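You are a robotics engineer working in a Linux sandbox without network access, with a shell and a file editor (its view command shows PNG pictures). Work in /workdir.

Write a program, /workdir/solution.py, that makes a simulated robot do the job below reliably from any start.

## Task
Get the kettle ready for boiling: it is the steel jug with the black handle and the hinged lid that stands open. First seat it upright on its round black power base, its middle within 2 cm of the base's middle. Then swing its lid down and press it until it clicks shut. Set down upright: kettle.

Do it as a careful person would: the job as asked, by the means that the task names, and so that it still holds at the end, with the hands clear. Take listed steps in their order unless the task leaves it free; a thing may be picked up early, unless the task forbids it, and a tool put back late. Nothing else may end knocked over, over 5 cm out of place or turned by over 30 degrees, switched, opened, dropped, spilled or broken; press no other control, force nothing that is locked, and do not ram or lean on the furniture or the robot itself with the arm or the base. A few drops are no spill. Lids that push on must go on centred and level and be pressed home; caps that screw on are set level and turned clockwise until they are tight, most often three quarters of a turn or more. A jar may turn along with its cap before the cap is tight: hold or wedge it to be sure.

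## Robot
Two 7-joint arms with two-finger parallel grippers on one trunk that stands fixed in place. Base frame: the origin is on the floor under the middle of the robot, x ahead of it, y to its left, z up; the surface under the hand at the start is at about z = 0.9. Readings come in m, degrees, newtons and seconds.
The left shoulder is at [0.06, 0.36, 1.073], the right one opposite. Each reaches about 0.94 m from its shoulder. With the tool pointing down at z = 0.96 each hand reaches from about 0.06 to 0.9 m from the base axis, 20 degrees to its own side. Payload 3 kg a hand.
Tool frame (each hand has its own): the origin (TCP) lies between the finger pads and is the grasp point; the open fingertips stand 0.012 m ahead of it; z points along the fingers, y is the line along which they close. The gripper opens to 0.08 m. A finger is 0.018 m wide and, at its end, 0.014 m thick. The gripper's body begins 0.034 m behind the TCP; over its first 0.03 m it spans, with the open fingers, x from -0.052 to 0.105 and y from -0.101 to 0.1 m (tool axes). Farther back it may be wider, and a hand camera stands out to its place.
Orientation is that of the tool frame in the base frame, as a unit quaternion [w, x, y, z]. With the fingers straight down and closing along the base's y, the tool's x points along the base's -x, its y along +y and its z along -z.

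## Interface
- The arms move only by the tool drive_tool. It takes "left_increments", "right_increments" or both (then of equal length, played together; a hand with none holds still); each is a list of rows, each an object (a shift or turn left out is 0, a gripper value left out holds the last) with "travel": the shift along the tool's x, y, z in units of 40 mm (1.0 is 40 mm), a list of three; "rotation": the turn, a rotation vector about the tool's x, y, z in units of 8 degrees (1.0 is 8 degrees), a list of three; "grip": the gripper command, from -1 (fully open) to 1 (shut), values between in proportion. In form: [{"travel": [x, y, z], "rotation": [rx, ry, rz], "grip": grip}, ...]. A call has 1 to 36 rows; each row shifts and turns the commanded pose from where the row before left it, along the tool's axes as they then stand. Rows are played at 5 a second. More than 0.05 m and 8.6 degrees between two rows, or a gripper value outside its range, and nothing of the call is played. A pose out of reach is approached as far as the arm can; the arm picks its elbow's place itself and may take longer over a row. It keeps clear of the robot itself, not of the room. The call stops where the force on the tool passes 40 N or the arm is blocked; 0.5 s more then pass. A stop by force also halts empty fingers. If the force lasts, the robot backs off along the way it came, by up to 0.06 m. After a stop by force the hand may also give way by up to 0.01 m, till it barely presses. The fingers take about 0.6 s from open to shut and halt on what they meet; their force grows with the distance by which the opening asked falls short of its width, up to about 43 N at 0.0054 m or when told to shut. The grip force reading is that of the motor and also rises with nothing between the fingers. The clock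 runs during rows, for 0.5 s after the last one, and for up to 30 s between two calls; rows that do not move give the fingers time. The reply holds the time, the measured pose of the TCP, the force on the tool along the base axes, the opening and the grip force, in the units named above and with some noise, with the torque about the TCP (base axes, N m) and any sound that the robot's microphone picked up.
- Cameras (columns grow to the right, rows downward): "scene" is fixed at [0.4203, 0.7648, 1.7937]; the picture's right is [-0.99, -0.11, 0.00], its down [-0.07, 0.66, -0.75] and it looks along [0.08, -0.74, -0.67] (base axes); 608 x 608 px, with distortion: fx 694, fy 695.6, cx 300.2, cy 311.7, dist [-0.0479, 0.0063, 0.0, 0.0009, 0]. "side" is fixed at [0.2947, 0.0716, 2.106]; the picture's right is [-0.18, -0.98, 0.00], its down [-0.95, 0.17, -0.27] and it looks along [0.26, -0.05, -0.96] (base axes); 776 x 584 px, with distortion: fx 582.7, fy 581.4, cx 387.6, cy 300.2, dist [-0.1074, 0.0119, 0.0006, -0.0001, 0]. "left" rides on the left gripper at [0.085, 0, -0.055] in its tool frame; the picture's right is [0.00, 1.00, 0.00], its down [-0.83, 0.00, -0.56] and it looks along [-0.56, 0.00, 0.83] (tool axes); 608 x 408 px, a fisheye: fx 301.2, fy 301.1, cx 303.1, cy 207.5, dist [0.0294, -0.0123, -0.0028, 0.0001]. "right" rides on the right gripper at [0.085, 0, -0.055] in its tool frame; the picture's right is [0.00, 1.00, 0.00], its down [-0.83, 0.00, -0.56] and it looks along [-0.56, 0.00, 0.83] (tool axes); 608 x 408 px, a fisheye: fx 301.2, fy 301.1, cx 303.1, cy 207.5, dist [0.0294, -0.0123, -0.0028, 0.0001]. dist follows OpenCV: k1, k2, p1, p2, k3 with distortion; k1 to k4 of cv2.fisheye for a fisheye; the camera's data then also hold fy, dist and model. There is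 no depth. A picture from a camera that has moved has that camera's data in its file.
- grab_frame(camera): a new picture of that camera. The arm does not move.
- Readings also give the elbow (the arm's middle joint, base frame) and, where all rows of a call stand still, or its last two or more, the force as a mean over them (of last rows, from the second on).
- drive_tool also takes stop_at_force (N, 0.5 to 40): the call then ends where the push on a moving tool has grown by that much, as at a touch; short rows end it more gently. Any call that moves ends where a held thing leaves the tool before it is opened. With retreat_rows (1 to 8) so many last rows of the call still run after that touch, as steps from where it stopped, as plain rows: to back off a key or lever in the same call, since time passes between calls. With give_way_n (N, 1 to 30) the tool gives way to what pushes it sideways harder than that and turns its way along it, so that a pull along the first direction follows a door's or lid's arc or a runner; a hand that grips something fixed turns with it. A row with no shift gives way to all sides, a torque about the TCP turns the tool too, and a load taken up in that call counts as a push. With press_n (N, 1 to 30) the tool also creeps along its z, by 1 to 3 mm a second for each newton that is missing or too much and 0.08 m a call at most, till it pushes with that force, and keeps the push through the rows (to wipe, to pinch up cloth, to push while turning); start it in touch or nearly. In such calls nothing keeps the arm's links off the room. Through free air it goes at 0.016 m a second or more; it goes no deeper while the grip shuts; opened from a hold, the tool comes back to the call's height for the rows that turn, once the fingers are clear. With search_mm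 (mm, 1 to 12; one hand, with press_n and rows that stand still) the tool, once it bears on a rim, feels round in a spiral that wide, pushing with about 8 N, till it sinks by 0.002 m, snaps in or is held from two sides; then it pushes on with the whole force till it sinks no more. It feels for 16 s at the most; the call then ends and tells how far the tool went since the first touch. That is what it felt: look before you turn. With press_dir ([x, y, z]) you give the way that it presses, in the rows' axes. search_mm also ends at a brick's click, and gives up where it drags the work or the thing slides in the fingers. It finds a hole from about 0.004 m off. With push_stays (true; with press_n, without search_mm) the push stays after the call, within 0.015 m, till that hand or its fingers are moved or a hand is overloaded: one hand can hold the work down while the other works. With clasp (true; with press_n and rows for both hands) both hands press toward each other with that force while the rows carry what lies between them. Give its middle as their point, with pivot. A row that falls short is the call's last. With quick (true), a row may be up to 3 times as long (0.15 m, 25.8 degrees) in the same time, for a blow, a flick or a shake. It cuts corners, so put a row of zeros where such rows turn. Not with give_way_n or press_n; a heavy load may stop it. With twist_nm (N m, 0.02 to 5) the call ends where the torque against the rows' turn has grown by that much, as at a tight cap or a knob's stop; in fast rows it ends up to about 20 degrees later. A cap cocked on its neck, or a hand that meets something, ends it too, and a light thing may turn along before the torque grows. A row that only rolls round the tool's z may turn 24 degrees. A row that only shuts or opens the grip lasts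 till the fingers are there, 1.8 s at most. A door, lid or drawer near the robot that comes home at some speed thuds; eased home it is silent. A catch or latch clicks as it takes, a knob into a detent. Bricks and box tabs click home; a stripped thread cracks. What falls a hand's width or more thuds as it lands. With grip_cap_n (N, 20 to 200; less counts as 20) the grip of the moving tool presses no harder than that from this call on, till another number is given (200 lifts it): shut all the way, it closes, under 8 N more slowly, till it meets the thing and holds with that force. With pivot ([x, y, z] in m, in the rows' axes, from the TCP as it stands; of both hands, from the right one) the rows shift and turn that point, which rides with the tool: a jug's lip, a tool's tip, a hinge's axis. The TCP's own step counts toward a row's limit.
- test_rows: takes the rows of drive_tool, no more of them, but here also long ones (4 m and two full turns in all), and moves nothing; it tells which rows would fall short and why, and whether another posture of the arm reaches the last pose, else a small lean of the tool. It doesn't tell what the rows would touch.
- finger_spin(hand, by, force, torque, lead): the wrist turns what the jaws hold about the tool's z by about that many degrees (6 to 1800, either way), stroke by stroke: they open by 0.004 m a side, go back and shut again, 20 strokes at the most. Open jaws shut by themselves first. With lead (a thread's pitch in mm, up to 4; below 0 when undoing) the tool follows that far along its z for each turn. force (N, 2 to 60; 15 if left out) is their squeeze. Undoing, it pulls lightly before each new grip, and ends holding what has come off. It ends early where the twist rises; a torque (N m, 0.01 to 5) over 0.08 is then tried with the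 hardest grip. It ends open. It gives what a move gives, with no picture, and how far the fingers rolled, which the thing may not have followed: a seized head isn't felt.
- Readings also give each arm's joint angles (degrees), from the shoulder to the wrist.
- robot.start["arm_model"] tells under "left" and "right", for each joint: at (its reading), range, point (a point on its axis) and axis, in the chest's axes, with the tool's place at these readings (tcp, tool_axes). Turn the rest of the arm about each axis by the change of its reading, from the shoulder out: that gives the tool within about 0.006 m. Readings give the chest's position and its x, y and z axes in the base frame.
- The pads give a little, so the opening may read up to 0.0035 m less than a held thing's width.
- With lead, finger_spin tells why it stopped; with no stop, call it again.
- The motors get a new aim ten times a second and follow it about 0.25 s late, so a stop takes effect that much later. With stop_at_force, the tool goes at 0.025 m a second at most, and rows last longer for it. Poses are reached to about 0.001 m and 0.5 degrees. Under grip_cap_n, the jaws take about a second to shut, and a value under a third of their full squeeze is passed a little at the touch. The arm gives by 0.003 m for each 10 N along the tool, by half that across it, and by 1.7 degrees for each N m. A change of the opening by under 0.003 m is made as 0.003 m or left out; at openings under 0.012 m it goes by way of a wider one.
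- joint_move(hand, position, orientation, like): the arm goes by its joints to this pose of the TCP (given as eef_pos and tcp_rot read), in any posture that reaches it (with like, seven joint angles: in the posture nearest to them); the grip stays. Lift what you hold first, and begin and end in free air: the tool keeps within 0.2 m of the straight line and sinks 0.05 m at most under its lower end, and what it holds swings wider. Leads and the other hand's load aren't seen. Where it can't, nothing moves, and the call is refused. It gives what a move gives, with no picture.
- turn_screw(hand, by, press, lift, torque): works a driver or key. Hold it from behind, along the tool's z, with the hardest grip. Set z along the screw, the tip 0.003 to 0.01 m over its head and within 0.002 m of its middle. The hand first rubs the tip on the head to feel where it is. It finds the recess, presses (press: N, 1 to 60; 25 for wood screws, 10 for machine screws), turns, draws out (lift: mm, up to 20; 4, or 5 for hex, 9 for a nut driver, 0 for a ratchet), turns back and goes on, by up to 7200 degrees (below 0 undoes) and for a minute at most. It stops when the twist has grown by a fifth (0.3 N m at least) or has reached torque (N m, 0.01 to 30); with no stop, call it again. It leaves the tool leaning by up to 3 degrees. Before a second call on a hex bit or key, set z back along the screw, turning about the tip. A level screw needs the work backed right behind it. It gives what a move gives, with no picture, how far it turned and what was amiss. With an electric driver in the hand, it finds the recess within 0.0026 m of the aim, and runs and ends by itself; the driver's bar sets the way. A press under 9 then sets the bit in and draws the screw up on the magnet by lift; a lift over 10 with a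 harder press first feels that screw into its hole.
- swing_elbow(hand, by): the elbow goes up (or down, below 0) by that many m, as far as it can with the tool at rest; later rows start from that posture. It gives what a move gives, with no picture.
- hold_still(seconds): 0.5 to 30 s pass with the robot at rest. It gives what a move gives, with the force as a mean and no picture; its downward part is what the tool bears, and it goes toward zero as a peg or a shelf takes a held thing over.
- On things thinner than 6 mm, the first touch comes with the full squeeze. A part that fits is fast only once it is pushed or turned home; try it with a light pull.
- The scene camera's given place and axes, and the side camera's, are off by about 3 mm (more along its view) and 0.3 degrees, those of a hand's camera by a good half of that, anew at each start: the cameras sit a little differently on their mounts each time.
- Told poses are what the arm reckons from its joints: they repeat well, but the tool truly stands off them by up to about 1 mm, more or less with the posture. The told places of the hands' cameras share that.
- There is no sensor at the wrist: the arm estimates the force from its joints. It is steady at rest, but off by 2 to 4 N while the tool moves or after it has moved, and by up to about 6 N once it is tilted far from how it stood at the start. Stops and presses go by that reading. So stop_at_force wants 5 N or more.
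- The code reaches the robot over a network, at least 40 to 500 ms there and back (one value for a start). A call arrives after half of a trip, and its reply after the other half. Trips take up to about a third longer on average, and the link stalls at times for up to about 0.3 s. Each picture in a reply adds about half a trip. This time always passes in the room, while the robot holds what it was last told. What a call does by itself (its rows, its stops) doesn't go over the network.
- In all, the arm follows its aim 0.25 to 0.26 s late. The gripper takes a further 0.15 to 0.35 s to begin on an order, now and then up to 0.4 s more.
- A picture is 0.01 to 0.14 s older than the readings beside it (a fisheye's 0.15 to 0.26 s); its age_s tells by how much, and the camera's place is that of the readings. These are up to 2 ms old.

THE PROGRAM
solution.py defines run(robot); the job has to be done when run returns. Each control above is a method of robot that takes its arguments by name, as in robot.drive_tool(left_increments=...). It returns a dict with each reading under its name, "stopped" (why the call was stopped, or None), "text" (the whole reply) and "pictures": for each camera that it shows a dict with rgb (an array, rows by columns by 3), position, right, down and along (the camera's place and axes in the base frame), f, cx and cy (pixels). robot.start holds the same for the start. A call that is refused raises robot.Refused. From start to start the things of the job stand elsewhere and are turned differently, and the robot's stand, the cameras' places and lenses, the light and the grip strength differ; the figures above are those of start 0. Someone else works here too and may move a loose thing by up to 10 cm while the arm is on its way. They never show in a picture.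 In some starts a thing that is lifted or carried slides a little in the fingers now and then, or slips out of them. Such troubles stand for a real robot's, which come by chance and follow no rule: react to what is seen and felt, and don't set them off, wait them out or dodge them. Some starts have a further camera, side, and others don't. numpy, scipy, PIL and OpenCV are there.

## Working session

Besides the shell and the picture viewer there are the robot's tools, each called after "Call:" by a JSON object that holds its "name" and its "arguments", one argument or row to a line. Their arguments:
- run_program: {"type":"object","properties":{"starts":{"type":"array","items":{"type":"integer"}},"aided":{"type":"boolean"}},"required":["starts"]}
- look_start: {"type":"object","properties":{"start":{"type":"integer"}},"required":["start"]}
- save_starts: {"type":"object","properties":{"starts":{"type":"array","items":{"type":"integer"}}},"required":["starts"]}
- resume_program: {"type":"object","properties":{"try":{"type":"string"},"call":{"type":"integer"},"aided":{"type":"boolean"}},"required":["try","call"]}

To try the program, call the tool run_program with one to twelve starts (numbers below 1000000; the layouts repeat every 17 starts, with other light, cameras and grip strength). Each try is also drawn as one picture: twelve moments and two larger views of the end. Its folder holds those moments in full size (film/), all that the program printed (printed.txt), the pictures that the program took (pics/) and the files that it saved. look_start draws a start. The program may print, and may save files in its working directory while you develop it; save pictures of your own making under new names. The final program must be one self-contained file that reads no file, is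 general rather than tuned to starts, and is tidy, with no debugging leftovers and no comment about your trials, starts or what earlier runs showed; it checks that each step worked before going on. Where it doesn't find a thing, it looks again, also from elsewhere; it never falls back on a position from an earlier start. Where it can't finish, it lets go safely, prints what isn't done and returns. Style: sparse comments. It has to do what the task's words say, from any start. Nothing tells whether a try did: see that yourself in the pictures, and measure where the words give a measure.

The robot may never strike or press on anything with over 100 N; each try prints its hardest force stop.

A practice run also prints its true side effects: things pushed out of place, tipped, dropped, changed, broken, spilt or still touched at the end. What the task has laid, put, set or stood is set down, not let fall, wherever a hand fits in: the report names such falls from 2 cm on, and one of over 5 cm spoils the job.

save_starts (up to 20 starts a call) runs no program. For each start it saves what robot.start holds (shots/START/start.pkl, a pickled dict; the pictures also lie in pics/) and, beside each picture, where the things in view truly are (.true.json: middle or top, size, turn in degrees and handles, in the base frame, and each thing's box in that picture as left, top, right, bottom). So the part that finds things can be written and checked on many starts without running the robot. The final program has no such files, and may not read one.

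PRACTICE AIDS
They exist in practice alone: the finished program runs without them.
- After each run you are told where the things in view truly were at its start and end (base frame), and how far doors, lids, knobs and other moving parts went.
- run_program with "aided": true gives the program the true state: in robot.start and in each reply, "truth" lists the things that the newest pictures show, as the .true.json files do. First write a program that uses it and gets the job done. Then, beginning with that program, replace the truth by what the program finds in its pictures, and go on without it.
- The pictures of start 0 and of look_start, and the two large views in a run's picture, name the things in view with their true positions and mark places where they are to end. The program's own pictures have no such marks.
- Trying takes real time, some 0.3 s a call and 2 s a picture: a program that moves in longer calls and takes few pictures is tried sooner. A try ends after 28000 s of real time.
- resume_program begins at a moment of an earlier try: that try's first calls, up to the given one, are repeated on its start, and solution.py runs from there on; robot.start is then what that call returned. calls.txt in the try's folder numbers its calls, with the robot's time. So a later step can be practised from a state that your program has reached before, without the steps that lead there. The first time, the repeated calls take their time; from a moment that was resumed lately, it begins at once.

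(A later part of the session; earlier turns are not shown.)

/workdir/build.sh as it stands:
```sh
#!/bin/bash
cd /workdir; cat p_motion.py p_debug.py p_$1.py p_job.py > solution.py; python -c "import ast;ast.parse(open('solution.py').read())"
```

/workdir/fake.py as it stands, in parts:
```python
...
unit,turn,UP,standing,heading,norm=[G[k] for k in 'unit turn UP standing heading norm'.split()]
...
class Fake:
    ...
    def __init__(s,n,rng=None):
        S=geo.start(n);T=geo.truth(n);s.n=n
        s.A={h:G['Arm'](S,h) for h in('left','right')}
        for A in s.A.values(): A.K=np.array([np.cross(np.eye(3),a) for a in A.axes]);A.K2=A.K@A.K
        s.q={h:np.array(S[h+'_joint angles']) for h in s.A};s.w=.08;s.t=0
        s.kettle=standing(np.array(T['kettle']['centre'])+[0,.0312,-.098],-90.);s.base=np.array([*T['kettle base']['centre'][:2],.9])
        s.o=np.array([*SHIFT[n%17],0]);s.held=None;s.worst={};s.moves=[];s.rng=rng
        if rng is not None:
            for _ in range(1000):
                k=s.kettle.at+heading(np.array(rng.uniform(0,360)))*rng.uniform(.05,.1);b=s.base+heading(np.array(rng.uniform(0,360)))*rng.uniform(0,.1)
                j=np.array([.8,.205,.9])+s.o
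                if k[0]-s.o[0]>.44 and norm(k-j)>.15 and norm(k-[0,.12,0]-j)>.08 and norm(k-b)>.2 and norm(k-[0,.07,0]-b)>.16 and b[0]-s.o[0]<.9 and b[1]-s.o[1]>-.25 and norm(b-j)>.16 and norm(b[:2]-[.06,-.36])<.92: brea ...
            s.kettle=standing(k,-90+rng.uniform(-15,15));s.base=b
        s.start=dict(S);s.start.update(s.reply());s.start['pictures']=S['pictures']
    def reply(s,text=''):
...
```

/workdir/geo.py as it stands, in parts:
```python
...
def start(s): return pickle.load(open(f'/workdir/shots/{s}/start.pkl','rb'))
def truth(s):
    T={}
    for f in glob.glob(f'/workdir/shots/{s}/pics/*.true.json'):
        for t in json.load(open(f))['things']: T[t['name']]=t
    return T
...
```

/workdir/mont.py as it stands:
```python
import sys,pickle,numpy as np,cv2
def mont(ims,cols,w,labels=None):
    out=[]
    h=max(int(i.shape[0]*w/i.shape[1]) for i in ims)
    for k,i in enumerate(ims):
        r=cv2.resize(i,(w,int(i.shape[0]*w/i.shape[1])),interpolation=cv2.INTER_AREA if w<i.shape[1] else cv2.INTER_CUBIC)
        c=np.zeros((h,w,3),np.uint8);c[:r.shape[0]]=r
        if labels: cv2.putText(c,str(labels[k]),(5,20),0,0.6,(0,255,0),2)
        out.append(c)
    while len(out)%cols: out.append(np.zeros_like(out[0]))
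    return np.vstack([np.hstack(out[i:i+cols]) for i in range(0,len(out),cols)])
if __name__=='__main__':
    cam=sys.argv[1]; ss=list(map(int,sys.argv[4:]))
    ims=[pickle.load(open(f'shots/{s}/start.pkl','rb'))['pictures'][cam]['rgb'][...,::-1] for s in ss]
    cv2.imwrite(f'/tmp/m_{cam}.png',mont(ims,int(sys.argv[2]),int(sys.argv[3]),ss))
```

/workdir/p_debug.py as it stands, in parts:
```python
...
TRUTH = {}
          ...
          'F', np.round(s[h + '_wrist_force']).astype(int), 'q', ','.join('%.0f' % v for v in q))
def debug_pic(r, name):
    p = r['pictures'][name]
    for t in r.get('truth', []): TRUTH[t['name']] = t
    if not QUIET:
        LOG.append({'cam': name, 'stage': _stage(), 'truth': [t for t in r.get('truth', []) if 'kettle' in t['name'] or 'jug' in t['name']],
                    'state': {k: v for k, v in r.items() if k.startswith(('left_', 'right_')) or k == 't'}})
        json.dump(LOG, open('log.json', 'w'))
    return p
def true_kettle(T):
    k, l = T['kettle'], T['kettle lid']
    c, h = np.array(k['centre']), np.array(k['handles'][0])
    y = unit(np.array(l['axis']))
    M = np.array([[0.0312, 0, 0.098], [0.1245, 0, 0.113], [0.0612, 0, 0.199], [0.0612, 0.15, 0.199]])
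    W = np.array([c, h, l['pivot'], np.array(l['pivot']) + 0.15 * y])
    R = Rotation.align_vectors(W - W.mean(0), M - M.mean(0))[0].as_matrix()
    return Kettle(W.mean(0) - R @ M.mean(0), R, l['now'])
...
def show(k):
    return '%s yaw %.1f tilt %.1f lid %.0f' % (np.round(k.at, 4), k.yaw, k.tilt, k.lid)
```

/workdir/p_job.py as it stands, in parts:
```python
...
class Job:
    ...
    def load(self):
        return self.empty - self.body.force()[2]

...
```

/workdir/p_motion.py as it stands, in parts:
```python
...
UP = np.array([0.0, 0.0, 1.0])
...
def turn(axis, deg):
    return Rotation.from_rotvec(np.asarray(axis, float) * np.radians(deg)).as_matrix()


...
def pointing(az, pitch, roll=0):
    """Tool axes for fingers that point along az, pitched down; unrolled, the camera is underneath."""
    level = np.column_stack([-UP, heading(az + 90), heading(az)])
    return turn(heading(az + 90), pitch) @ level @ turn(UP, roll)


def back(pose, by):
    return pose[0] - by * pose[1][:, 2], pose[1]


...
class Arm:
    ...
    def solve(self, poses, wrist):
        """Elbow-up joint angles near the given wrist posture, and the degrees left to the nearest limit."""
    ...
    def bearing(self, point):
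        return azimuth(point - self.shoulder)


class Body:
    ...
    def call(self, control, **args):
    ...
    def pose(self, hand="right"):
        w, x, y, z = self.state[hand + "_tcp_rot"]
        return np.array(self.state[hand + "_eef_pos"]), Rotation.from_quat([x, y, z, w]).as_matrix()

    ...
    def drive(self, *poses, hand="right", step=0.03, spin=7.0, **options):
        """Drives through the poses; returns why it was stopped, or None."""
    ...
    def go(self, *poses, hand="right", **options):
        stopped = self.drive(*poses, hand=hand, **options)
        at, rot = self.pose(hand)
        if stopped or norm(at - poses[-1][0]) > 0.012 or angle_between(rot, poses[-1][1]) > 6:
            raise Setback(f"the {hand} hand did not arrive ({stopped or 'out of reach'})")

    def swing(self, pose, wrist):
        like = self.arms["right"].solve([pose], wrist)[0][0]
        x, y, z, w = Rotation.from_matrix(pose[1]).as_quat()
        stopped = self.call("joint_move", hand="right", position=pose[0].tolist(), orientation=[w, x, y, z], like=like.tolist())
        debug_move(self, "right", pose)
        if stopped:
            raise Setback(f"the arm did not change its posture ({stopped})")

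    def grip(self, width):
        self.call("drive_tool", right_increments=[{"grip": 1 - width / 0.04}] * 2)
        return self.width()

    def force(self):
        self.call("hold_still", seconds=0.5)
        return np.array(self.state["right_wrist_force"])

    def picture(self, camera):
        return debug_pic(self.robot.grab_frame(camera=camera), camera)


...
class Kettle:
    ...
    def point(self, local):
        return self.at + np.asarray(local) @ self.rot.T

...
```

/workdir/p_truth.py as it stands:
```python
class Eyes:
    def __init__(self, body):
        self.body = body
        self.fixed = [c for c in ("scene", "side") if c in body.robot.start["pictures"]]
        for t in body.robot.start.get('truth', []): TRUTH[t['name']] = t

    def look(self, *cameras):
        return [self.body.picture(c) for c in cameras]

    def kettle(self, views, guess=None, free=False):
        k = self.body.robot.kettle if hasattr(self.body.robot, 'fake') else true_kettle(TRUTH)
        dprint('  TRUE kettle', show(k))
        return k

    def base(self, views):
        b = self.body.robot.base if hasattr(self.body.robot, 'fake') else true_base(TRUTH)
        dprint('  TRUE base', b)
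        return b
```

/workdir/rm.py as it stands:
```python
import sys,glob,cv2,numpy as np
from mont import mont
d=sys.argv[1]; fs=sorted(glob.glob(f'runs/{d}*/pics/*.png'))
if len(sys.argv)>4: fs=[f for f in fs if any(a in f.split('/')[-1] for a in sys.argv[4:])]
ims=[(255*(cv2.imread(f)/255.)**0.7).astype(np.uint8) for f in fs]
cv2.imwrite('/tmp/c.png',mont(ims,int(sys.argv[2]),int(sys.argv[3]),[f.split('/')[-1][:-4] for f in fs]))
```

Call:
{"name": "run_program", "arguments": {
  "starts": [8],
  "aided": true
}}

```text
start 8: the program crashed; ended at 0 s after 0 calls; force stops 0; side effects: none; picture: runs/006_start8/film.png
truly, at the start (base frame, m): kettle middle [0.443, -0.014, 0.998], turned -90.0 degrees; kettle base middle [0.725, -0.298, 0.911], turned 27.0 degrees; kettle lid middle [0.444, -0.035, 1.156], turned to 82.0 degrees (shut 0.0, open 82.0); snaps glass middle [0.801, 0.133, 1.509], turned -84.0 degrees; snaps glass middle [0.802, 0.201, 1.509], turned -90.0 degrees; snaps glass middle [0.804, 0.058, 1.509], turned -104.0 degrees; snaps glass middle [0.803, 0.271, 1.509], turned -87.0 degrees; vacuum jug stopper middle [0.8, 0.105, 1.128], turned -90.0 degrees; glass cupboard door middle [0.67, 0.166, 1.764], turned to 0.0 degrees (shut 0.0, open 100.0)
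truly, at the end (base frame, m): kettle middle [0.443, -0.014, 0.998], turned -90.0 degrees; kettle base middle [0.725, -0.298, 0.911], turned 27.0 degrees; kettle lid middle [0.444, -0.035, 1.156], turned to 82.0 degrees (shut 0.0, open 82.0); snaps glass middle [0.801, 0.133, 1.509], turned -84.0 degrees; snaps glass middle [0.802, 0.201, 1.509], turned -90.0 degrees; snaps glass middle [0.804, 0.058, 1.509], turned -104.0 degrees; snaps glass middle [0.803, 0.271, 1.509], turned -87.0 degrees; vacuum jug stopper middle [0.8, 0.105, 1.128], turned -90.0 degrees; glass cupboard door middle [0.67, 0.166, 1.764], turned to 0.0 degrees (shut 0.0, open 100.0)
truly, parts that move: kettle lid turns from 0 (shut) to 82 (open) degrees: 82 at the start, 82 to 82 on the way, 82 at the end; glass cupboard door turns from 0 (shut) to 100 (open) degrees: 0 at the start, 0 to 0 on the way, 0 at the end
Traceback (most recent call last):
  File "solution.py", line 525, in run
    job.work()
    ~~~~~~~~^^
  File "solution.py", line 513, in work
    self.kettle, self.base = self.eyes.kettle(views), self.eyes.base(views)
                             ~~~~~~~~~~~~~~~~^^^^^^^
  File "solution.py", line 249, in kettle
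    dprint('  TRUE kettle', show(k))
                            ~~~~^^^
  File "solution.py", line 235, in show
    return '%s yaw %.1f tilt %.1f lid %.0f' % (np.round(k.at, 4), k.yaw, k.tilt, k.lid)
                                                        ^^^^
AttributeError: 'function' object has no attribute 'at'
```

```bash
cd /workdir && sed -i "s/hasattr(self.body.robot, 'fake')/'fake' in self.body.robot.start/" p_truth.py && sed -i "s/s.start=dict(S);/s.start=dict(S,fake=1);/" fake.py && ./build.sh truth && python fake.py v 8 | tail -3 | cut -c1-200; rm -f log.json
```

```text
  r withdraw<close_lid 119.6 [ 0.48  -0.379  1.33 ] e 0 0 F [0 0 0] q 13,-44,-11,131,-7,57,-181
  TRUE kettle [ 0.725 -0.298  0.912] yaw -152.2 tilt 0.0 lid 1
{'speed': (0.052, 'watch<work', 0), 'joint': (0.004, 'carry<work', 59), 'q6': (0.028, 'close_lid<work', 111), 'cab': (0.124, 'watch<carry', 54), 'counter': (0.084, 'take<work', 43), 'wall': (0.113, 'c
```

Call:
{"name": "run_program", "arguments": {
  "starts": [8],
  "aided": true
}}

```text
start 8: the program ran to its end; ended at 71 s after 51 calls; force stops 1, the hardest at 44 N; side effects: kettle base was pushed out of place; kettle base cord was pushed out of place; kettle is still touched; picture: runs/007_start8/film.png
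truly, at the start (base frame, m): kettle middle [0.443, -0.014, 0.998], turned -90.0 degrees; kettle base middle [0.725, -0.298, 0.911], turned 27.0 degrees; kettle lid middle [0.444, -0.035, 1.156], turned to 82.0 degrees (shut 0.0, open 82.0); snaps glass middle [0.801, 0.133, 1.509], turned -84.0 degrees; snaps glass middle [0.802, 0.201, 1.509], turned -90.0 degrees; snaps glass middle [0.804, 0.058, 1.509], turned -104.0 degrees; snaps glass middle [0.803, 0.271, 1.509], turned -87.0 degrees; vacuum jug stopper middle [0.8, 0.105, 1.128], turned -90.0 degrees; glass cupboard door middle [0.67, 0.166, 1.764], turned to 0.0 degrees (shut 0.0, open 100.0)
truly, at the end (base frame, m): kettle middle [0.751, -0.353, 1.03], turned -154.0 degrees; kettle base middle [0.902, -0.391, 0.911], turned -3.0 degrees; kettle lid middle [0.793, -0.356, 1.184], turned to 81.3 degrees (shut 0.0, open 82.0); kettle switch middle [0.663, -0.279, 0.98], turned to -0.0 degrees (shut 0.0, open 14.0); right corkscrew wing middle [0.937, -0.332, 1.168], turned to -0.0 degrees (shut 0.0, open 130.0); corkscrew frame middle [0.937, -0.31, 1.166], slid to -0.0 (shut 0.0, open 0.03); left corkscrew wing middle [0.937, -0.288, 1.168], turned to -0.0 degrees (shut 0.0, open 130.0); corkscrew middle [0.937, -0.31, 1.206], turned -90.0 degrees; kettle base cord middle [0.924, -0.381, 0.946]; kettle base plug middle [0.98, -0.29, 1.06], turned -90.0 degrees; tap spout middle [0.837, -0.64, 1.062], turned to 0.0 degrees (shut -50.0, open 50.0); last sliding hook middle [0.947, -0.31, 1.317], slid to 0.0 (shut -0.025, open 0.025); hot tap middle [0.915, -0.576, 0.945], turned to 0.0 degrees (shut 0.0, open 90.0); seventh sliding hook middle [0.947, -0.22, 1.317], slid to 0.0 (shut -0.025, open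 0.025); snaps glass middle [0.801, 0.133, 1.509], turned -84.0 degrees; snaps glass middle [0.802, 0.201, 1.509], turned -90.0 degrees
truly, parts that move: kettle lid turns from 0 (shut) to 82 (open) degrees: 82 at the start, 81.3 to 82 on the way, 81.3 at the end; glass cupboard door turns from 0 (shut) to 100 (open) degrees: 0 at the start, 0 to 0 on the way, 0 at the end; kettle switch turns from 0 (shut) to 14 (open) degrees: 0 at the start, 0 to 0 on the way, -0 at the end; dishwasher dial turns from 0 (shut) to 120 (open) degrees: 0 at the start, 0 to 0 on the way, 0 at the end; dishwasher power button slides from 0 (shut) to 4 (open) mm: -0 at the start, -0 to -0 on the way, -0 at the end; right corkscrew wing turns from 0 (shut) to 130 (open) degrees: -0 at the start, -0 to -0 on the way, -0 at the end; corkscrew frame slides from 0 (shut) to 30 (open) mm: -0 at the start, -0 to -0 on the way, -0 at the end; left corkscrew wing turns from 0 (shut) to 130 (open) degrees: -0 at the start, -0 to -0 on the way, -0 at the end
driv 22.5 F [-0.3, -0.2, -1.4] w 0.08 0.0
  r withdraw<turn_kettle 25.6 [ 0.295 -0.096  1.33 ] e 0 0 F [ 0 -1  0] q 24,-42,15,120,10,89,0
  TRUE kettle [0.4429 0.0289 0.8999] yaw -135.5 tilt 0.2 lid 82
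  r posture<take 28.0 [ 0.42 -0.2   1.36] e 1 0 F [ 0  0 -2] q 25,-32,-3,111,6,89,-31
  r posture<take 31.1 [ 0.42 -0.2   1.36] e 0 0 F [-4  0  0] q 46,-50,2,147,-92,68,8
      driv 32.6 F [-3.5, 0.0, 0.0] w 0.05 0.0
  r take<work 34.9 [ 0.3   -0.02   1.329] e 2 0 F [-2  0  1] q 52,-36,24,138,-78,79,15
  TRUE kettle [0.4429 0.0289 0.8999] yaw -135.5 tilt 0.2 lid 82
  r take<work 37.8 [ 0.303 -0.019  1.079] e 1 0 F [-3 -1  1] q 48,-13,35,152,-82,86,51
  TRUE kettle [0.4429 0.0289 0.8999] yaw -135.5 tilt 0.2 lid 82
  r take<work 39.4 [ 0.331 -0.024  1.08 ] e 1 0 F [-5 -1  0] q 46,-13,33,152,-87,84,51
  TRUE kettle [0.4429 0.0289 0.8999] yaw -135.5 tilt 0.2 lid 82
  r take<work 42.6 [ 0.38  -0.033  1.079] e 0 1 F [-4  0  1] q 42,-11,29,152,-94,80,52
      hold 43.7 F [-3.7, -0.3, 0.8] w 0.05 0.0
      driv 45.7 F [-4.0, -0.8, 2.9] w 0.0254 30.1
  r take<work 47.5 [ 0.379 -0.033  1.098] e 1 1 F [ -3  -1 -13] q 42,-15,28,152,-93,78,49
      hold 48.7 F [-2.6, -0.9, -13.2] w 0.027 29.9
  TRUE kettle [0.4324 0.0166 0.911 ] yaw -135.6 tilt 5.3 lid 82
  r carry<work 54.1 [ 0.442 -0.251  1.093] e 2 1 F [-3  1 -5] q 29,-12,20,152,-79,96,54
  l watch<carry 56.3 [0.451 0.159 1.35 ] e 1 0 F [-1  1  0] q 34,-30,-9,113,8,78,-33
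      hold 57.5 F [-4.4, 0.7, -7.0] w 0.0281 29.9
  TRUE kettle [ 0.5121 -0.2271  0.9063] yaw -156.8 tilt 5.1 lid 82
  TRUE base [ 0.725 -0.298  0.9  ]
  r carry<work 63.4 [ 0.644 -0.338  1.118] e 4 0 F [ -5   0 -10] q 17,2,2,132,-106,77,55
      hold 64.6 F [-5.0, 0.1, -9.8] w 0.0266 29.9
  TRUE kettle [ 0.6874 -0.3131  0.9205] yaw -148.4 tilt 16.3 lid 81
  TRUE base [ 0.851 -0.362  0.9  ]
      ! drive_tool stopped in row 22 (right hand): the force on the tool passed its limit at 44 N (the readings are from after the stop); the commanded pose is now the measured one ['stops so far: 1, the hardest at 44 N', 'stopped in row 22 (right hand): the force on the tool passed its limit at 44 N (the readings are from after the stop); the commanded pose is now the m']
  r carry<work 70.6 [ 0.712 -0.38   1.128] e 59 12 F [-11   2   3] q 12,8,-0,120,-106,65,60
Not done: the right hand did not arrive (stopped in row 22 (right hand): the force on the tool passed its limit at 44 N (the readings are from after the stop); the commanded pose is now the measured one)
```

```bash
cd /workdir && ls runs/007_start8/pics | grep png | tr '\n' ' ' && python rm.py 007 3 608 030 031 034 035 039 040 045 046 047 048 049; python - <<'E'
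import json,numpy as np
exec(open('p_motion.py').read());exec(open('p_debug.py').read())
L=json.load(open('runs/007_start8/log.json'));T={}
for l in L:
    for t in l['truth']:T[t['name']]=t
    if 'check' in l['stage'] or 'take' in l['stage']:
        k=true_kettle(T);s=l['state'];w,x,y,z=s['right_tcp_rot'];R=Rotation.from_quat([x,y,z,w]).as_matrix();p=np.array(s['right_eef_pos'])
        rel=k.rot.T@R@pointing(125,0,-90).T
        print(l['cam'],s['t'],k.rot.T@(p-k.at),Rotation.from_matrix(rel.T).as_rotvec(degrees=True),s['right_grip_width'],s['right_torque'])
E
```

```text
000_left.png 000_right.png 000_scene.png 000_side.png 005_right.png 006_left.png 008_right.png 009_left.png 011_right.png 012_left.png 020_right.png 022_left.png 028_right.png 029_left.png 032_right.png 033_left.png 035_right.png 036_left.png 043_right.png 045_left.png 050_right.png 051_left.png 052_scene.png 053_side.png 057_right.png 058_left.png 059_scene.png 060_side.png Traceback (most recent call last):
  File "<stdin>", line 7, in <module>
KeyError: 'right_tcp_rot'
```

View /tmp/c.png

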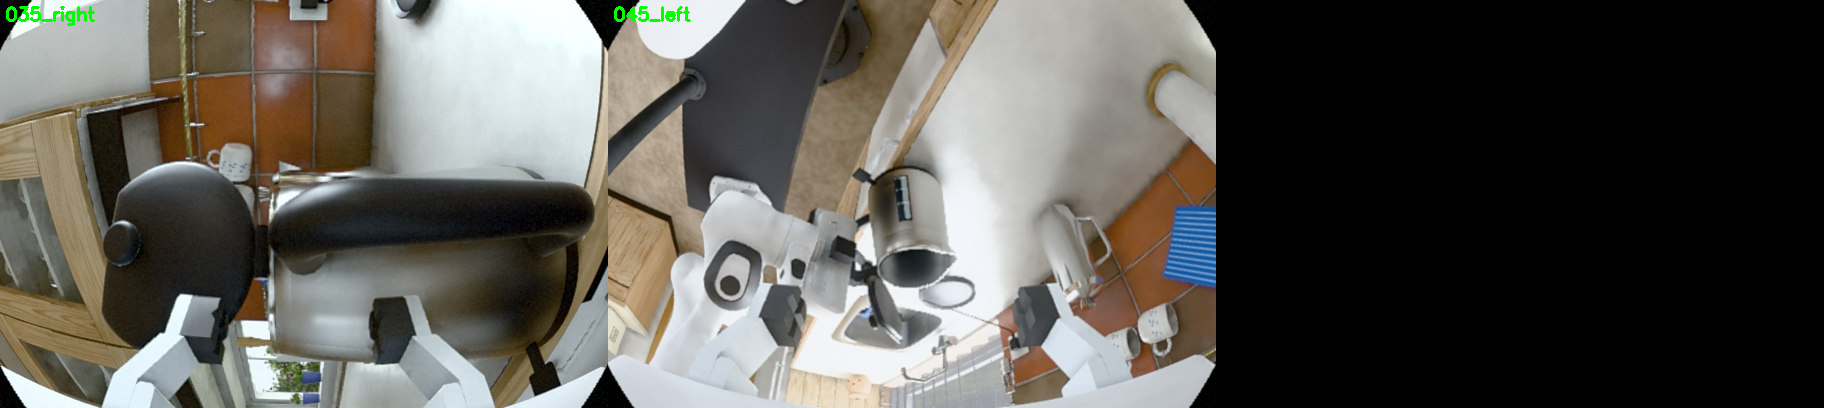

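```bash
cd /workdir && python rm.py 007 3 608 043 050 057 051 058 059
```

```text
(no output)
```

View /tmp/c.png

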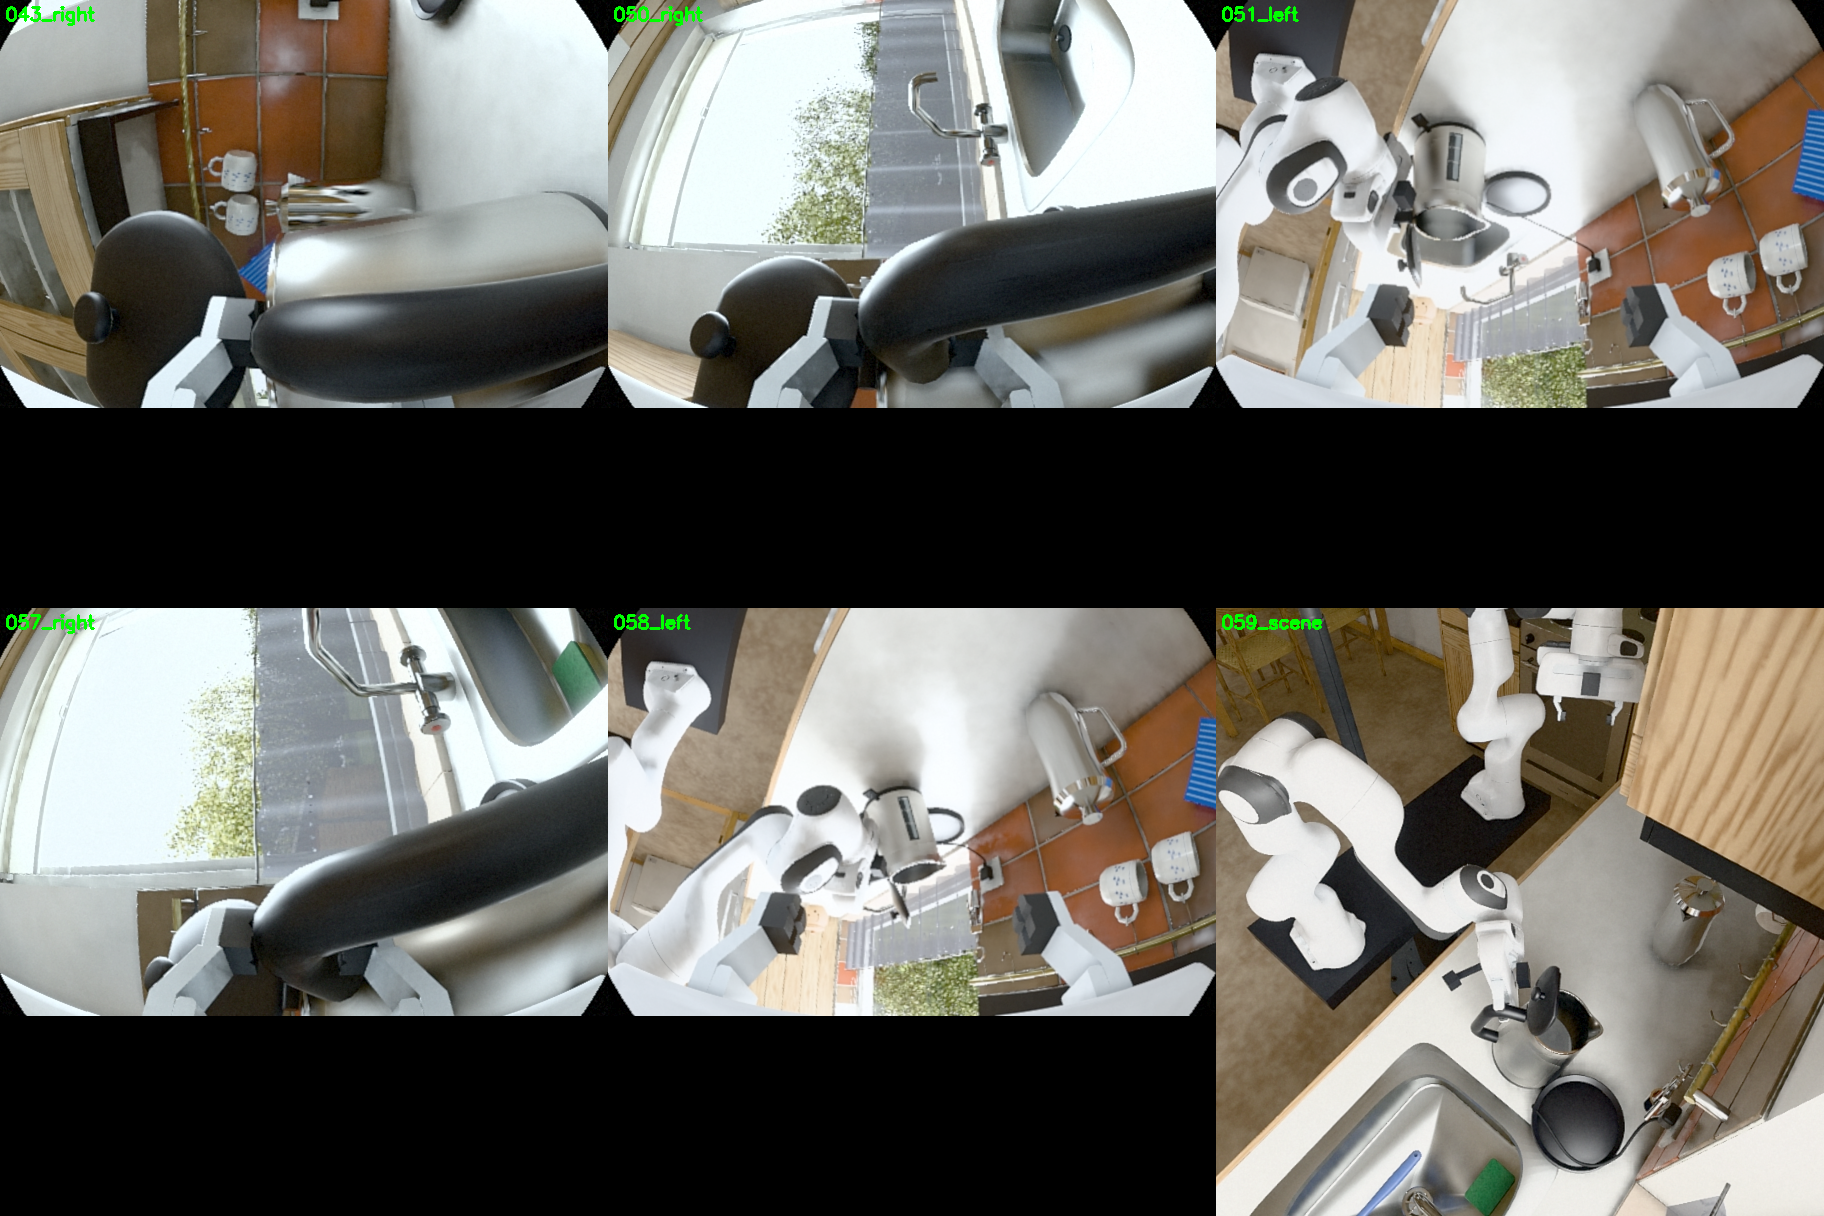

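```bash
cd /workdir
python - <<'E'
exec(open('p_motion.py').read())
from geo import *
np.set_printoptions(precision=0,suppress=True,linewidth=200)
A=Arm(start(8),'right')
def g(at,yaw,roll,bk=0,pitch=0):
    k=standing(at,yaw);return back((k.point([0.104,0,0.135]),k.rot@pointing(180,pitch,roll)),bk)
for s in range(17):
    T=truth(s);K=np.array(T['kettle']['centre'])+[0,.0312,-.098];B=np.array([*T['kettle base']['centre'][:2],.914])
    q,m=A.solve([g(K,-90,180),g(K,-90,180,.1)],(120,60,60))
    yaws=A.bearing(B)-180+np.array([-50,-35,-20,20,35,50,65])
    qb,mb=A.solve([g(B,y,180) for y in yaws[3:]],(120,60,60));qc,mc=A.solve([g(B,y,180) for y in yaws[:3]],(-120,60,-60))
    print(s,q[0],m,'|',qb[2],mb,qc[1],mc)
E
python - <<'E'
import cv2,numpy as np
a=cv2.imread('/workdir/runs/004_start3/pics/050_right.png')[250:408,200:410]
b=cv2.imread('/workdir/runs/004_start3/pics/047_left.png')[150:350,60:320]
c=cv2.imread('/workdir/runs/007_start8/pics/059_scene.png')[290:450,200:380]
import sys;sys.path.insert(0,'/workdir')
from mont import mont
cv2.imwrite('/tmp/c.png',mont([a,b,c],3,620))
E
```

```text
0 [ 31.  12.   0. 131. 116.  72.  33.] [43. 35.] | [ -4.  38.   0.  90. 103.  73.  51.] [21. 43. 61. 46.] [  28.   28.    0.  104. -121.   61.  -40.] [61. 43. 21.]
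1 [ 7. 33.  0. 99. 95. 85. 47.] [66. 66.] | [-14.  29.   0. 103. 103.  76.  46.] [21. 43. 61. 57.] [  22.   20.    0.  116. -121.   64.  -36.] [61. 43. 21.]
2 [ 15.  18.   0. 123. 102.  80.  38.] [51. 48.] | [-18.  19.   0. 119. 102.  79.  41.] [21. 43. 55. 69.] [  25.   10.    0.  131. -120.   68.  -33.] [55. 43. 21.]
3 [ 34.  36.   0.  94. 113.  65.  45.] [51. 56.] | [-19.   3.   0. 142.  97.  85.  35.] [12. 20. 32. 48.] [  39.   -8.    0.  154. -114.   74.  -31.] [32. 20. 12.]
4 [ 32.  34.   0.  97. 112.  66.  44.] [52. 57.] | [ -3.  54.   0.  63. 101.  69.  61.] [ 24.  46.  45. -90.] [  25.   42.    0.   82. -118.   55.  -47.] [45. 46. 24.]
5 [-14.   1.   0. 146.  78.  98.  32.] [28. 35.] | [ -1.  37.   0.  91. 103.  73.  50.] [21. 43. 61. 47.] [  31.   28.    0.  105. -121.   61.  -40.] [61. 43. 21.]
6 [ 30.  -2.   0. 150. 116.  74.  29.] [24. 17.] | [ -6.  34.   0.  96. 104.  74.  48.] [21. 43. 60. 52.] [  28.   25.    0.  109. -121.   62.  -38.] [60. 43. 21.]
7 [ 36.  21.   0. 117. 119.  67.  36.] [45. 46.] | [  2.  33.   0.  97. 104.  74.  48.] [21. 43. 60. 52.] [  36.   24.    0.  110. -121.   62.  -38.] [60. 43. 21.]
8 [ 11.  -2.   0. 150.  99.  84.  32.] [24. 23.] | [-20.  15.   0. 125. 101.  81.  39.] [22. 37. 49. 65.] [  25.    6.    0.  137. -119.   70.  -32.] [49. 37. 22.]
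9 [ 28.  11.   0. 133. 113.  74.  33.] [41. 34.] | [  4.  25.   0. 110. 103.  77.  44.] [21. 43. 61. 62.] [  42.   16.    0.  122. -121.   66.  -35.] [61. 43. 21.]
10 [ 35.  44.   0.  81. 112.  62.  50.] [52. 56.] | [  2.  34.   0.  96. 104.  74.  48.] [21. 43. 60. 52.] [  36.   24.    0.  110. -121.   62.  -38.] [60. 43. 21.]
11 [ 29.  13.   0. 129. 114.  73.  34.] [45. 37.] | [-14.  17.   0. 122. 102.  80.  40.] [21. 40. 52. 69.] [  30.    8.    0.  134. -120.   69.  -32.] [52. 40. 21.]
12 [ 35.  29.   0. 105. 116.  65.  40.] [48. 54.] | [-19.  14.   0. 126. 101.  81.  39.] [22. 36. 48. 65.] [  27.    5.    0.  138. -119.   70.  -32.] [48. 36. 22.]
13 [-12.   8.   0. 137.  80.  97.  35.] [37. 44.] | [-19.  19.   0. 119. 102.  79.  41.] [21. 42. 55. 69.] [  23.   10.    0.  132. -120.   68.  -33.] [55. 42. 21.]
14 [ 29.  34.   0.  98. 110.  69.  45.] [54. 60.] | [  7.  44.   0.  79. 103.  71.  54.] [22. 44. 55. 35.] [  37.   34.    0.   95. -120.   58.  -43.] [55. 44. 22.]
15 [ 32.  15.   0. 127. 116.  71.  34.] [47. 39.] | [-10.  37.   0.  91. 104.  73.  50.] [21. 43. 60. 48.] [  23.   27.    0.  105. -121.   61.  -39.] [60. 43. 21.]
16 [ -9.   6.   0. 140.  82.  95.  34.] [34. 40.] | [-15.  24.   0. 112. 103.  78.  43.] [21. 43. 61. 64.] [  24.   15.    0.  124. -121.   66.  -34.] [61. 43. 21.]
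```

View /tmp/c.png

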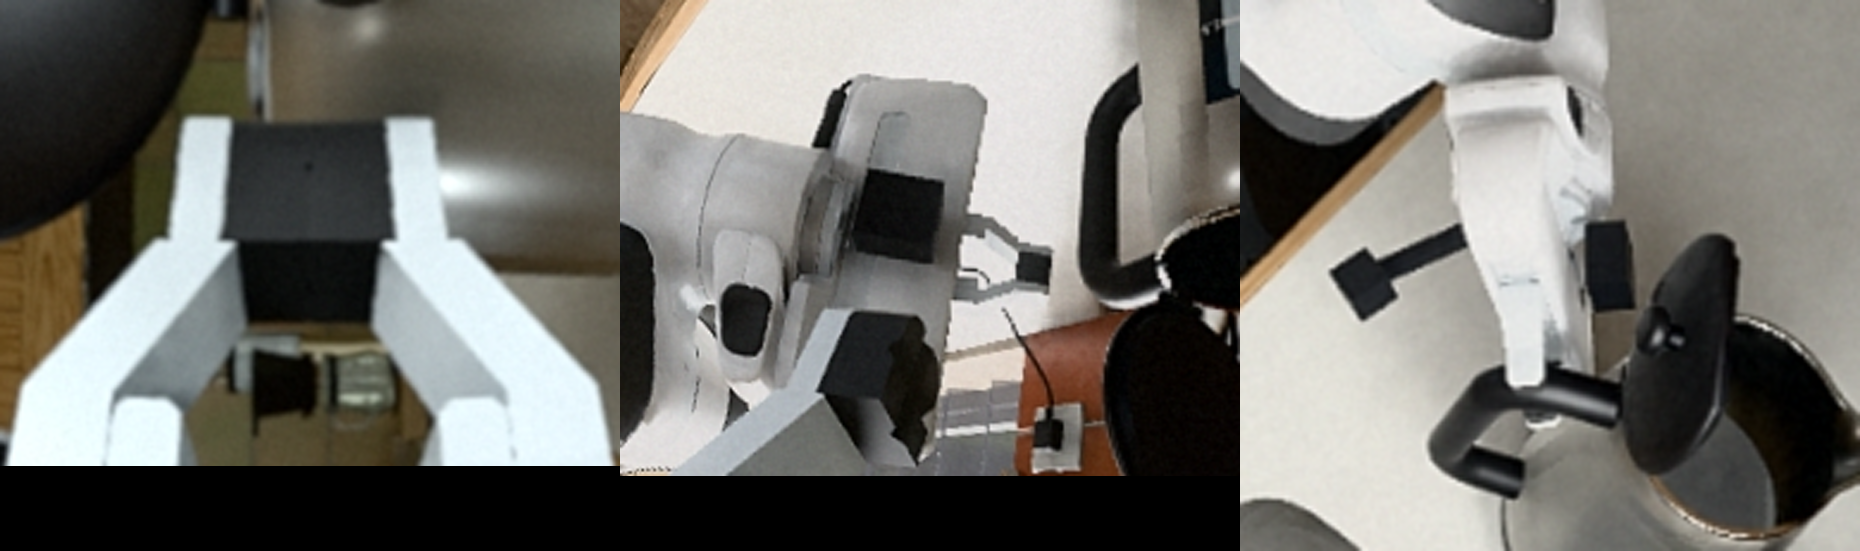

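```bash
cd /workdir && cp p_job.py dev/p_job1.py && python - <<'E'
s=open('p_debug.py').read()
s=s.replace("def debug_pic(r, name):","def debug_pic(b, r, name):").replace("for k, v in r.items() if k.startswith","for k, v in b.state.items() if k.startswith")
open('p_debug.py','w').write(s)
s=open('p_motion.py').read()
s=s.replace("debug_pic(self.robot","debug_pic(self, self.robot")
open('p_motion.py','w').write(s)
E
cat > dev/e4.py <<'E'
def run(robot):
    b = Body(robot); e = Eyes(b); arm = b.arms['right']
    k = true_kettle(TRUTH)
    b.go((np.array([0.3, k.at[1] + 0.2, 1.33]), pointing(-60, 80)), hand='left')
    W = (100, 80, 35)
    def g(k, r, z): return k.point([r, 0, z]), k.rot @ pointing(180, 0, 180)
    ready = np.array([0.45, -0.22, 1.33])
    b.go((ready, b.pose()[1]))
    b.swing((ready, pointing(90, 0, 180)), W)
    def rel(tag):
        F = b.force(); e.look('left'); k = true_kettle(TRUTH); p, R = b.pose()
        print(tag, show(k), 'tcp in kettle', k.rot.T @ (p - k.at), 'rot', Rotation.from_matrix(pointing(180, 0, 180) @ R.T @ k.rot).as_rotvec(degrees=True).round(1), 'T', b.state['right_torque'])
        return k
    for r, z in ((0.106, 0.135), (0.102, 0.135)):
        P = g(standing(k.at, k.yaw), r, z)
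        b.go(back(P, 0.08)); e.look('right')
        b.go(back(P, 0.05)); e.look('right')
        b.drive(P, step=0.01, stop_at_force=8); rel('at')
        e.look('right')
        b.grip(0); rel('shut'); e.look('right')
        p, R = b.pose()
        b.go((p + 0.035 * UP, R), step=0.005); rel('up'); e.look('right')
        b.go((p + 0.035 * UP + [0.1, 0, 0], turn(UP, -25) @ R), step=0.015, spin=3); rel('moved')
        b.call('hold_still', seconds=6); rel('waited')
        b.go((p + 0.035 * UP + [0.04, 0, 0], R), step=0.015, spin=3); rel('back')
        for dz in (0.012, 0.006, 0.0):
            b.go((p + dz * UP + [0.04, 0, 0], R), step=0.004); b.force()
        b.grip(0.08)
        b.go(back(b.pose(), 0.07)); k = rel('left')
E
cat p_motion.py p_debug.py p_truth.py dev/e4.py > solution.py
```

```text
(no output)
```

Call:
{"name": "run_program", "arguments": {
  "starts": [8],
  "aided": true
}}

```text
start 8: the program ran to its end; ended at 95 s after 73 calls; force stops 0; side effects: none; picture: runs/008_start8/film.png
truly, at the start (base frame, m): kettle middle [0.443, -0.014, 0.998], turned -90.0 degrees; kettle base middle [0.725, -0.298, 0.911], turned 27.0 degrees; kettle lid middle [0.444, -0.035, 1.156], turned to 82.0 degrees (shut 0.0, open 82.0); snaps glass middle [0.801, 0.133, 1.509], turned -84.0 degrees; snaps glass middle [0.802, 0.201, 1.509], turned -90.0 degrees; snaps glass middle [0.804, 0.058, 1.509], turned -104.0 degrees; snaps glass middle [0.803, 0.271, 1.509], turned -87.0 degrees; vacuum jug stopper middle [0.8, 0.105, 1.128], turned -90.0 degrees; glass cupboard door middle [0.67, 0.166, 1.764], turned to 0.0 degrees (shut 0.0, open 100.0)
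truly, at the end (base frame, m): kettle middle [0.534, -0.016, 0.998], turned -97.0 degrees; kettle base middle [0.725, -0.298, 0.911], turned 27.0 degrees; kettle lid middle [0.532, -0.038, 1.156], turned to 81.9 degrees (shut 0.0, open 82.0); kettle switch middle [0.436, -0.029, 0.922], turned to 0.0 degrees (shut 0.0, open 14.0); kettle base cord middle [0.816, -0.323, 0.963]; vacuum jug middle [0.8, 0.128, 1.008], turned -90.0 degrees; vacuum jug stopper middle [0.8, 0.105, 1.128], turned -90.0 degrees; dishwasher dial middle [0.385, 0.148, 0.818], turned to 0.0 degrees (shut 0.0, open 120.0)
truly, parts that move: kettle lid turns from 0 (shut) to 82 (open) degrees: 82 at the start, 81.7 to 82 on the way, 81.9 at the end; glass cupboard door turns from 0 (shut) to 100 (open) degrees: 0 at the start, 0 to 0 on the way, 0 at the end; kettle switch turns from 0 (shut) to 14 (open) degrees: 0 at the start, 0 to 0 on the way, 0 at the end; dishwasher dial turns from 0 (shut) to 120 (open) degrees: 0 at the start, 0 to 0 on the way, 0 at the end; left corkscrew wing turns from 0 (shut) to 130 (open) degrees: -0 at the start, -0 to -0 on the way, -0 at the end; corkscrew frame slides from 0 (shut) to 30 (open) mm: -0 at the start, -0 to -0 on the way, -0 at the end; right corkscrew wing turns from 0 (shut) to 130 (open) degrees: -0 at the start, -0 to -0 on the way, -0 at the end; sixth sliding hook slides from -25 (shut) to 25 (open) mm: 0 at the start, 0 to 0 on the way, 0 at the end
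     hold 52.0 F [2.7, -2.5, 0.7] w 0.0798 0.2
left [0.4952 0.0151 0.9001] yaw -95.7 tilt 0.1 lid 82 tcp in kettle [0.1728 0.0043 0.1362] rot [ 0.   0.1 -5.7] T [0.21, 0.18, 0.02]
  r  53.1 [ 0.477 -0.166  1.035] e 0 0 F [ 3 -3  1] q -4,-1,3,149,93,88,32
  r  54.4 [ 0.481 -0.135  1.036] e 1 0 F [ 3 -4  0] q -2,-1,5,148,98,85,32
  r  57.3 [ 0.485 -0.087  1.036] e 1 0 F [ 1 -5  0] q 2,1,9,146,104,81,32
      hold 58.5 F [1.1, -5.3, 0.2] w 0.0798 0.0
at [0.4952 0.0151 0.9001] yaw -95.7 tilt 0.1 lid 82 tcp in kettle [0.103  0.0004 0.1356] rot [0.  0.1 0.1] T [0.11, -0.11, 0.01]
      driv 60.8 F [0.9, -5.0, 0.4] w 0.0 23.4
      hold 62.0 F [0.9, -5.0, 0.3] w 0.0 23.5
shut [0.4952 0.0151 0.9001] yaw -95.7 tilt 0.1 lid 82 tcp in kettle [0.103  0.0004 0.1355] rot [-0.   0.1  0. ] T [0.12, -0.1, -0.02]
  r  64.6 [ 0.484 -0.087  1.069] e 2 1 F [  2  -4 -13] q 2,-5,9,147,104,79,37
      hold 65.7 F [1.3, -4.6, -13.4] w 0.0 23.9
up [0.497  0.0113 0.9187] yaw -95.9 tilt 1.2 lid 82 tcp in kettle [ 0.1024 -0.0004  0.1485] rot [ 0.3 -0.7 -0.1] T [-0.97, 0.22, -0.1]
  r  69.1 [ 0.585 -0.088  1.07 ] e 0 1 F [ -1  -4 -14] q 5,1,12,139,130,61,30
      hold 70.2 F [0.0, -3.8, -14.1] w 0.0 23.9
moved [ 0.6354 -0.0019  0.9191] yaw -120.8 tilt 1.2 lid 82 tcp in kettle [ 0.1023 -0.0002  0.1489] rot [ 0.4 -0.9 -0.2] T [-0.86, 0.62, 0.08]
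      hold 77.2 F [0.0, -3.8, -14.2] w 0.0 23.7
      hold 78.3 F [0.1, -3.9, -14.1] w 0.0 23.9
waited [ 0.6354 -0.0019  0.9191] yaw -120.8 tilt 1.2 lid 82 tcp in kettle [ 0.1024 -0.0001  0.1489] rot [ 0.4 -0.9 -0.2] T [-0.87, 0.64, 0.07]
  r  81.0 [ 0.525 -0.087  1.07 ] e 1 1 F [  2  -4 -13] q 2,2,8,139,102,80,37
      hold 82.2 F [1.8, -4.0, -12.1] w 0.0 23.7
back [0.538  0.0129 0.9196] yaw -95.7 tilt 0.8 lid 82 tcp in kettle [ 0.1022 -0.0004  0.1496] rot [ 0.4 -0.6 -0.1] T [-1.03, 0.2, 0.06]
  r  84.3 [ 0.526 -0.088  1.049] e 2 1 F [ 4 -5 -5] q 2,5,8,139,103,81,35
      hold 85.5 F [4.4, -5.6, -3.1] w 0.0 23.4
  r  86.6 [ 0.524 -0.088  1.041] e 1 1 F [ 4 -6  1] q 2,5,8,139,102,80,34
      hold 87.7 F [2.0, -4.6, 1.4] w 0.0 23.3
  r  88.8 [ 0.525 -0.088  1.036] e 0 0 F [ 2 -3  1] q 2,6,8,139,103,80,34
      hold 90.0 F [2.3, -3.5, 0.7] w 0.0 23.5
      driv 91.8 F [2.3, -3.4, 0.6] w 0.0794 0.0
  r  93.1 [ 0.518 -0.157  1.036] e 1 0 F [ 2 -4  0] q -3,4,4,142,95,86,34
      hold 94.3 F [1.7, -4.2, 0.1] w 0.0794 0.1
left [0.5378 0.0149 0.9001] yaw -96.9 tilt 0.1 lid 82 tcp in kettle [0.1727 0.0009 0.1361] rot [-0.2  0.3 -1.2] T [0.11, 0.19, 0.05]
```

```bash
cd /workdir && grep -v "^  r \|TRUE" runs/008_start8/printed.txt | head -28 | cut -c1-180; ls runs/008_start8/pics | grep png | tr '\n' ' '; python rm.py 008 4 470 _right 012 015 021 025
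```

```text
  l  2.6 [0.3   0.218 1.33 ] e 1 0 F [0 2 1] q 32,-50,-3,124,3,97,-29
      hold 14.5 F [2.2, -5.1, 0.6] w 0.08 0.0
at [0.443  0.0174 0.9001] yaw -90.0 tilt 0.0 lid 82 tcp in kettle [ 0.106  -0.0006  0.1351] rot [ 0.1 -0.   0. ] T [0.11, -0.11, 0.03]
      driv 16.9 F [2.0, -3.2, 0.8] w 0.0 21.5
      hold 18.1 F [1.7, -3.2, 0.7] w 0.0 21.1
shut [0.4428 0.0153 0.9   ] yaw -90.2 tilt 0.1 lid 82 tcp in kettle [ 0.1035 -0.      0.1348] rot [-0.1 -0.  -0.2] T [0.1, -0.11, 0.12]
      hold 22.0 F [3.3, -4.2, -7.0] w 0.0 24.2
up [ 0.4473 -0.0036  0.9086] yaw -91.4 tilt 6.0 lid 82 tcp in kettle [ 0.1017 -0.0007  0.1496] rot [ 0.9 -4.1 -1.4] T [-0.94, 0.07, 0.17]
      hold 26.1 F [0.3, -4.2, -5.4] w 0.0 25.4
moved [ 0.5884 -0.0178  0.9089] yaw -119.5 tilt 6.5 lid 82 tcp in kettle [ 0.101  -0.0013  0.1506] rot [ 1.9 -6.2 -4.7] T [-0.92, 0.65, -0.02]
      hold 33.1 F [0.2, -4.1, -5.4] w 0.0 26.3
      hold 34.2 F [0.2, -4.1, -5.3] w 0.0 26.0
waited [ 0.5884 -0.0178  0.9089] yaw -119.5 tilt 6.5 lid 82 tcp in kettle [ 0.101  -0.0013  0.1506] rot [ 2.  -6.2 -4.7] T [-0.93, 0.65, -0.02]
      hold 38.5 F [1.8, -3.6, -12.6] w 0.0 25.6
back [ 0.4997 -0.0016  0.9128] yaw -94.9 tilt 5.7 lid 82 tcp in kettle [ 0.1012 -0.0015  0.1502] rot [ 1.9 -6.5 -4.4] T [-1.21, 0.2, -0.02]
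      hold 41.8 F [2.6, -5.2, -4.3] w 0.0 21.5
      hold 44.9 F [1.2, -5.1, 1.2] w 0.0 21.2
      hold 47.7 F [1.8, -3.8, 2.1] w 0.0 20.5
      driv 49.5 F [1.6, -3.8, 2.1] w 0.0798 0.0
      hold 52.0 F [2.7, -2.5, 0.7] w 0.0798 0.2
left [0.4952 0.0151 0.9001] yaw -95.7 tilt 0.1 lid 82 tcp in kettle [0.1728 0.0043 0.1362] rot [ 0.   0.1 -5.7] T [0.21, 0.18, 0.02]
      hold 58.5 F [1.1, -5.3, 0.2] w 0.0798 0.0
at [0.4952 0.0151 0.9001] yaw -95.7 tilt 0.1 lid 82 tcp in kettle [0.103  0.0004 0.1356] rot [0.  0.1 0.1] T [0.11, -0.11, 0.01]
      driv 60.8 F [0.9, -5.0, 0.4] w 0.0 23.4
      hold 62.0 F [0.9, -5.0, 0.3] w 0.0 23.5
shut [0.4952 0.0151 0.9001] yaw -95.7 tilt 0.1 lid 82 tcp in kettle [0.103  0.0004 0.1355] rot [-0.   0.1  0. ] T [0.12, -0.1, -0.02]
      hold 65.7 F [1.3, -4.6, -13.4] w 0.0 23.9
up [0.497  0.0113 0.9187] yaw -95.9 tilt 1.2 lid 82 tcp in kettle [ 0.1024 -0.0004  0.1485] rot [ 0.3 -0.7 -0.1] T [-0.97, 0.22, -0.1]
000_left.png 000_right.png 000_scene.png 000_side.png 006_right.png 008_right.png 012_left.png 013_right.png 016_left.png 017_right.png 021_left.png 022_right.png 026_left.png 030_left.png 034_left.png 046_left.png 048_right.png 050_right.png 054_left.png 055_right.png 059_left.png 060_right.png 063_left.png 065_right.png 068_left.png 072_left.png 076_left.png 088_left.png 
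```

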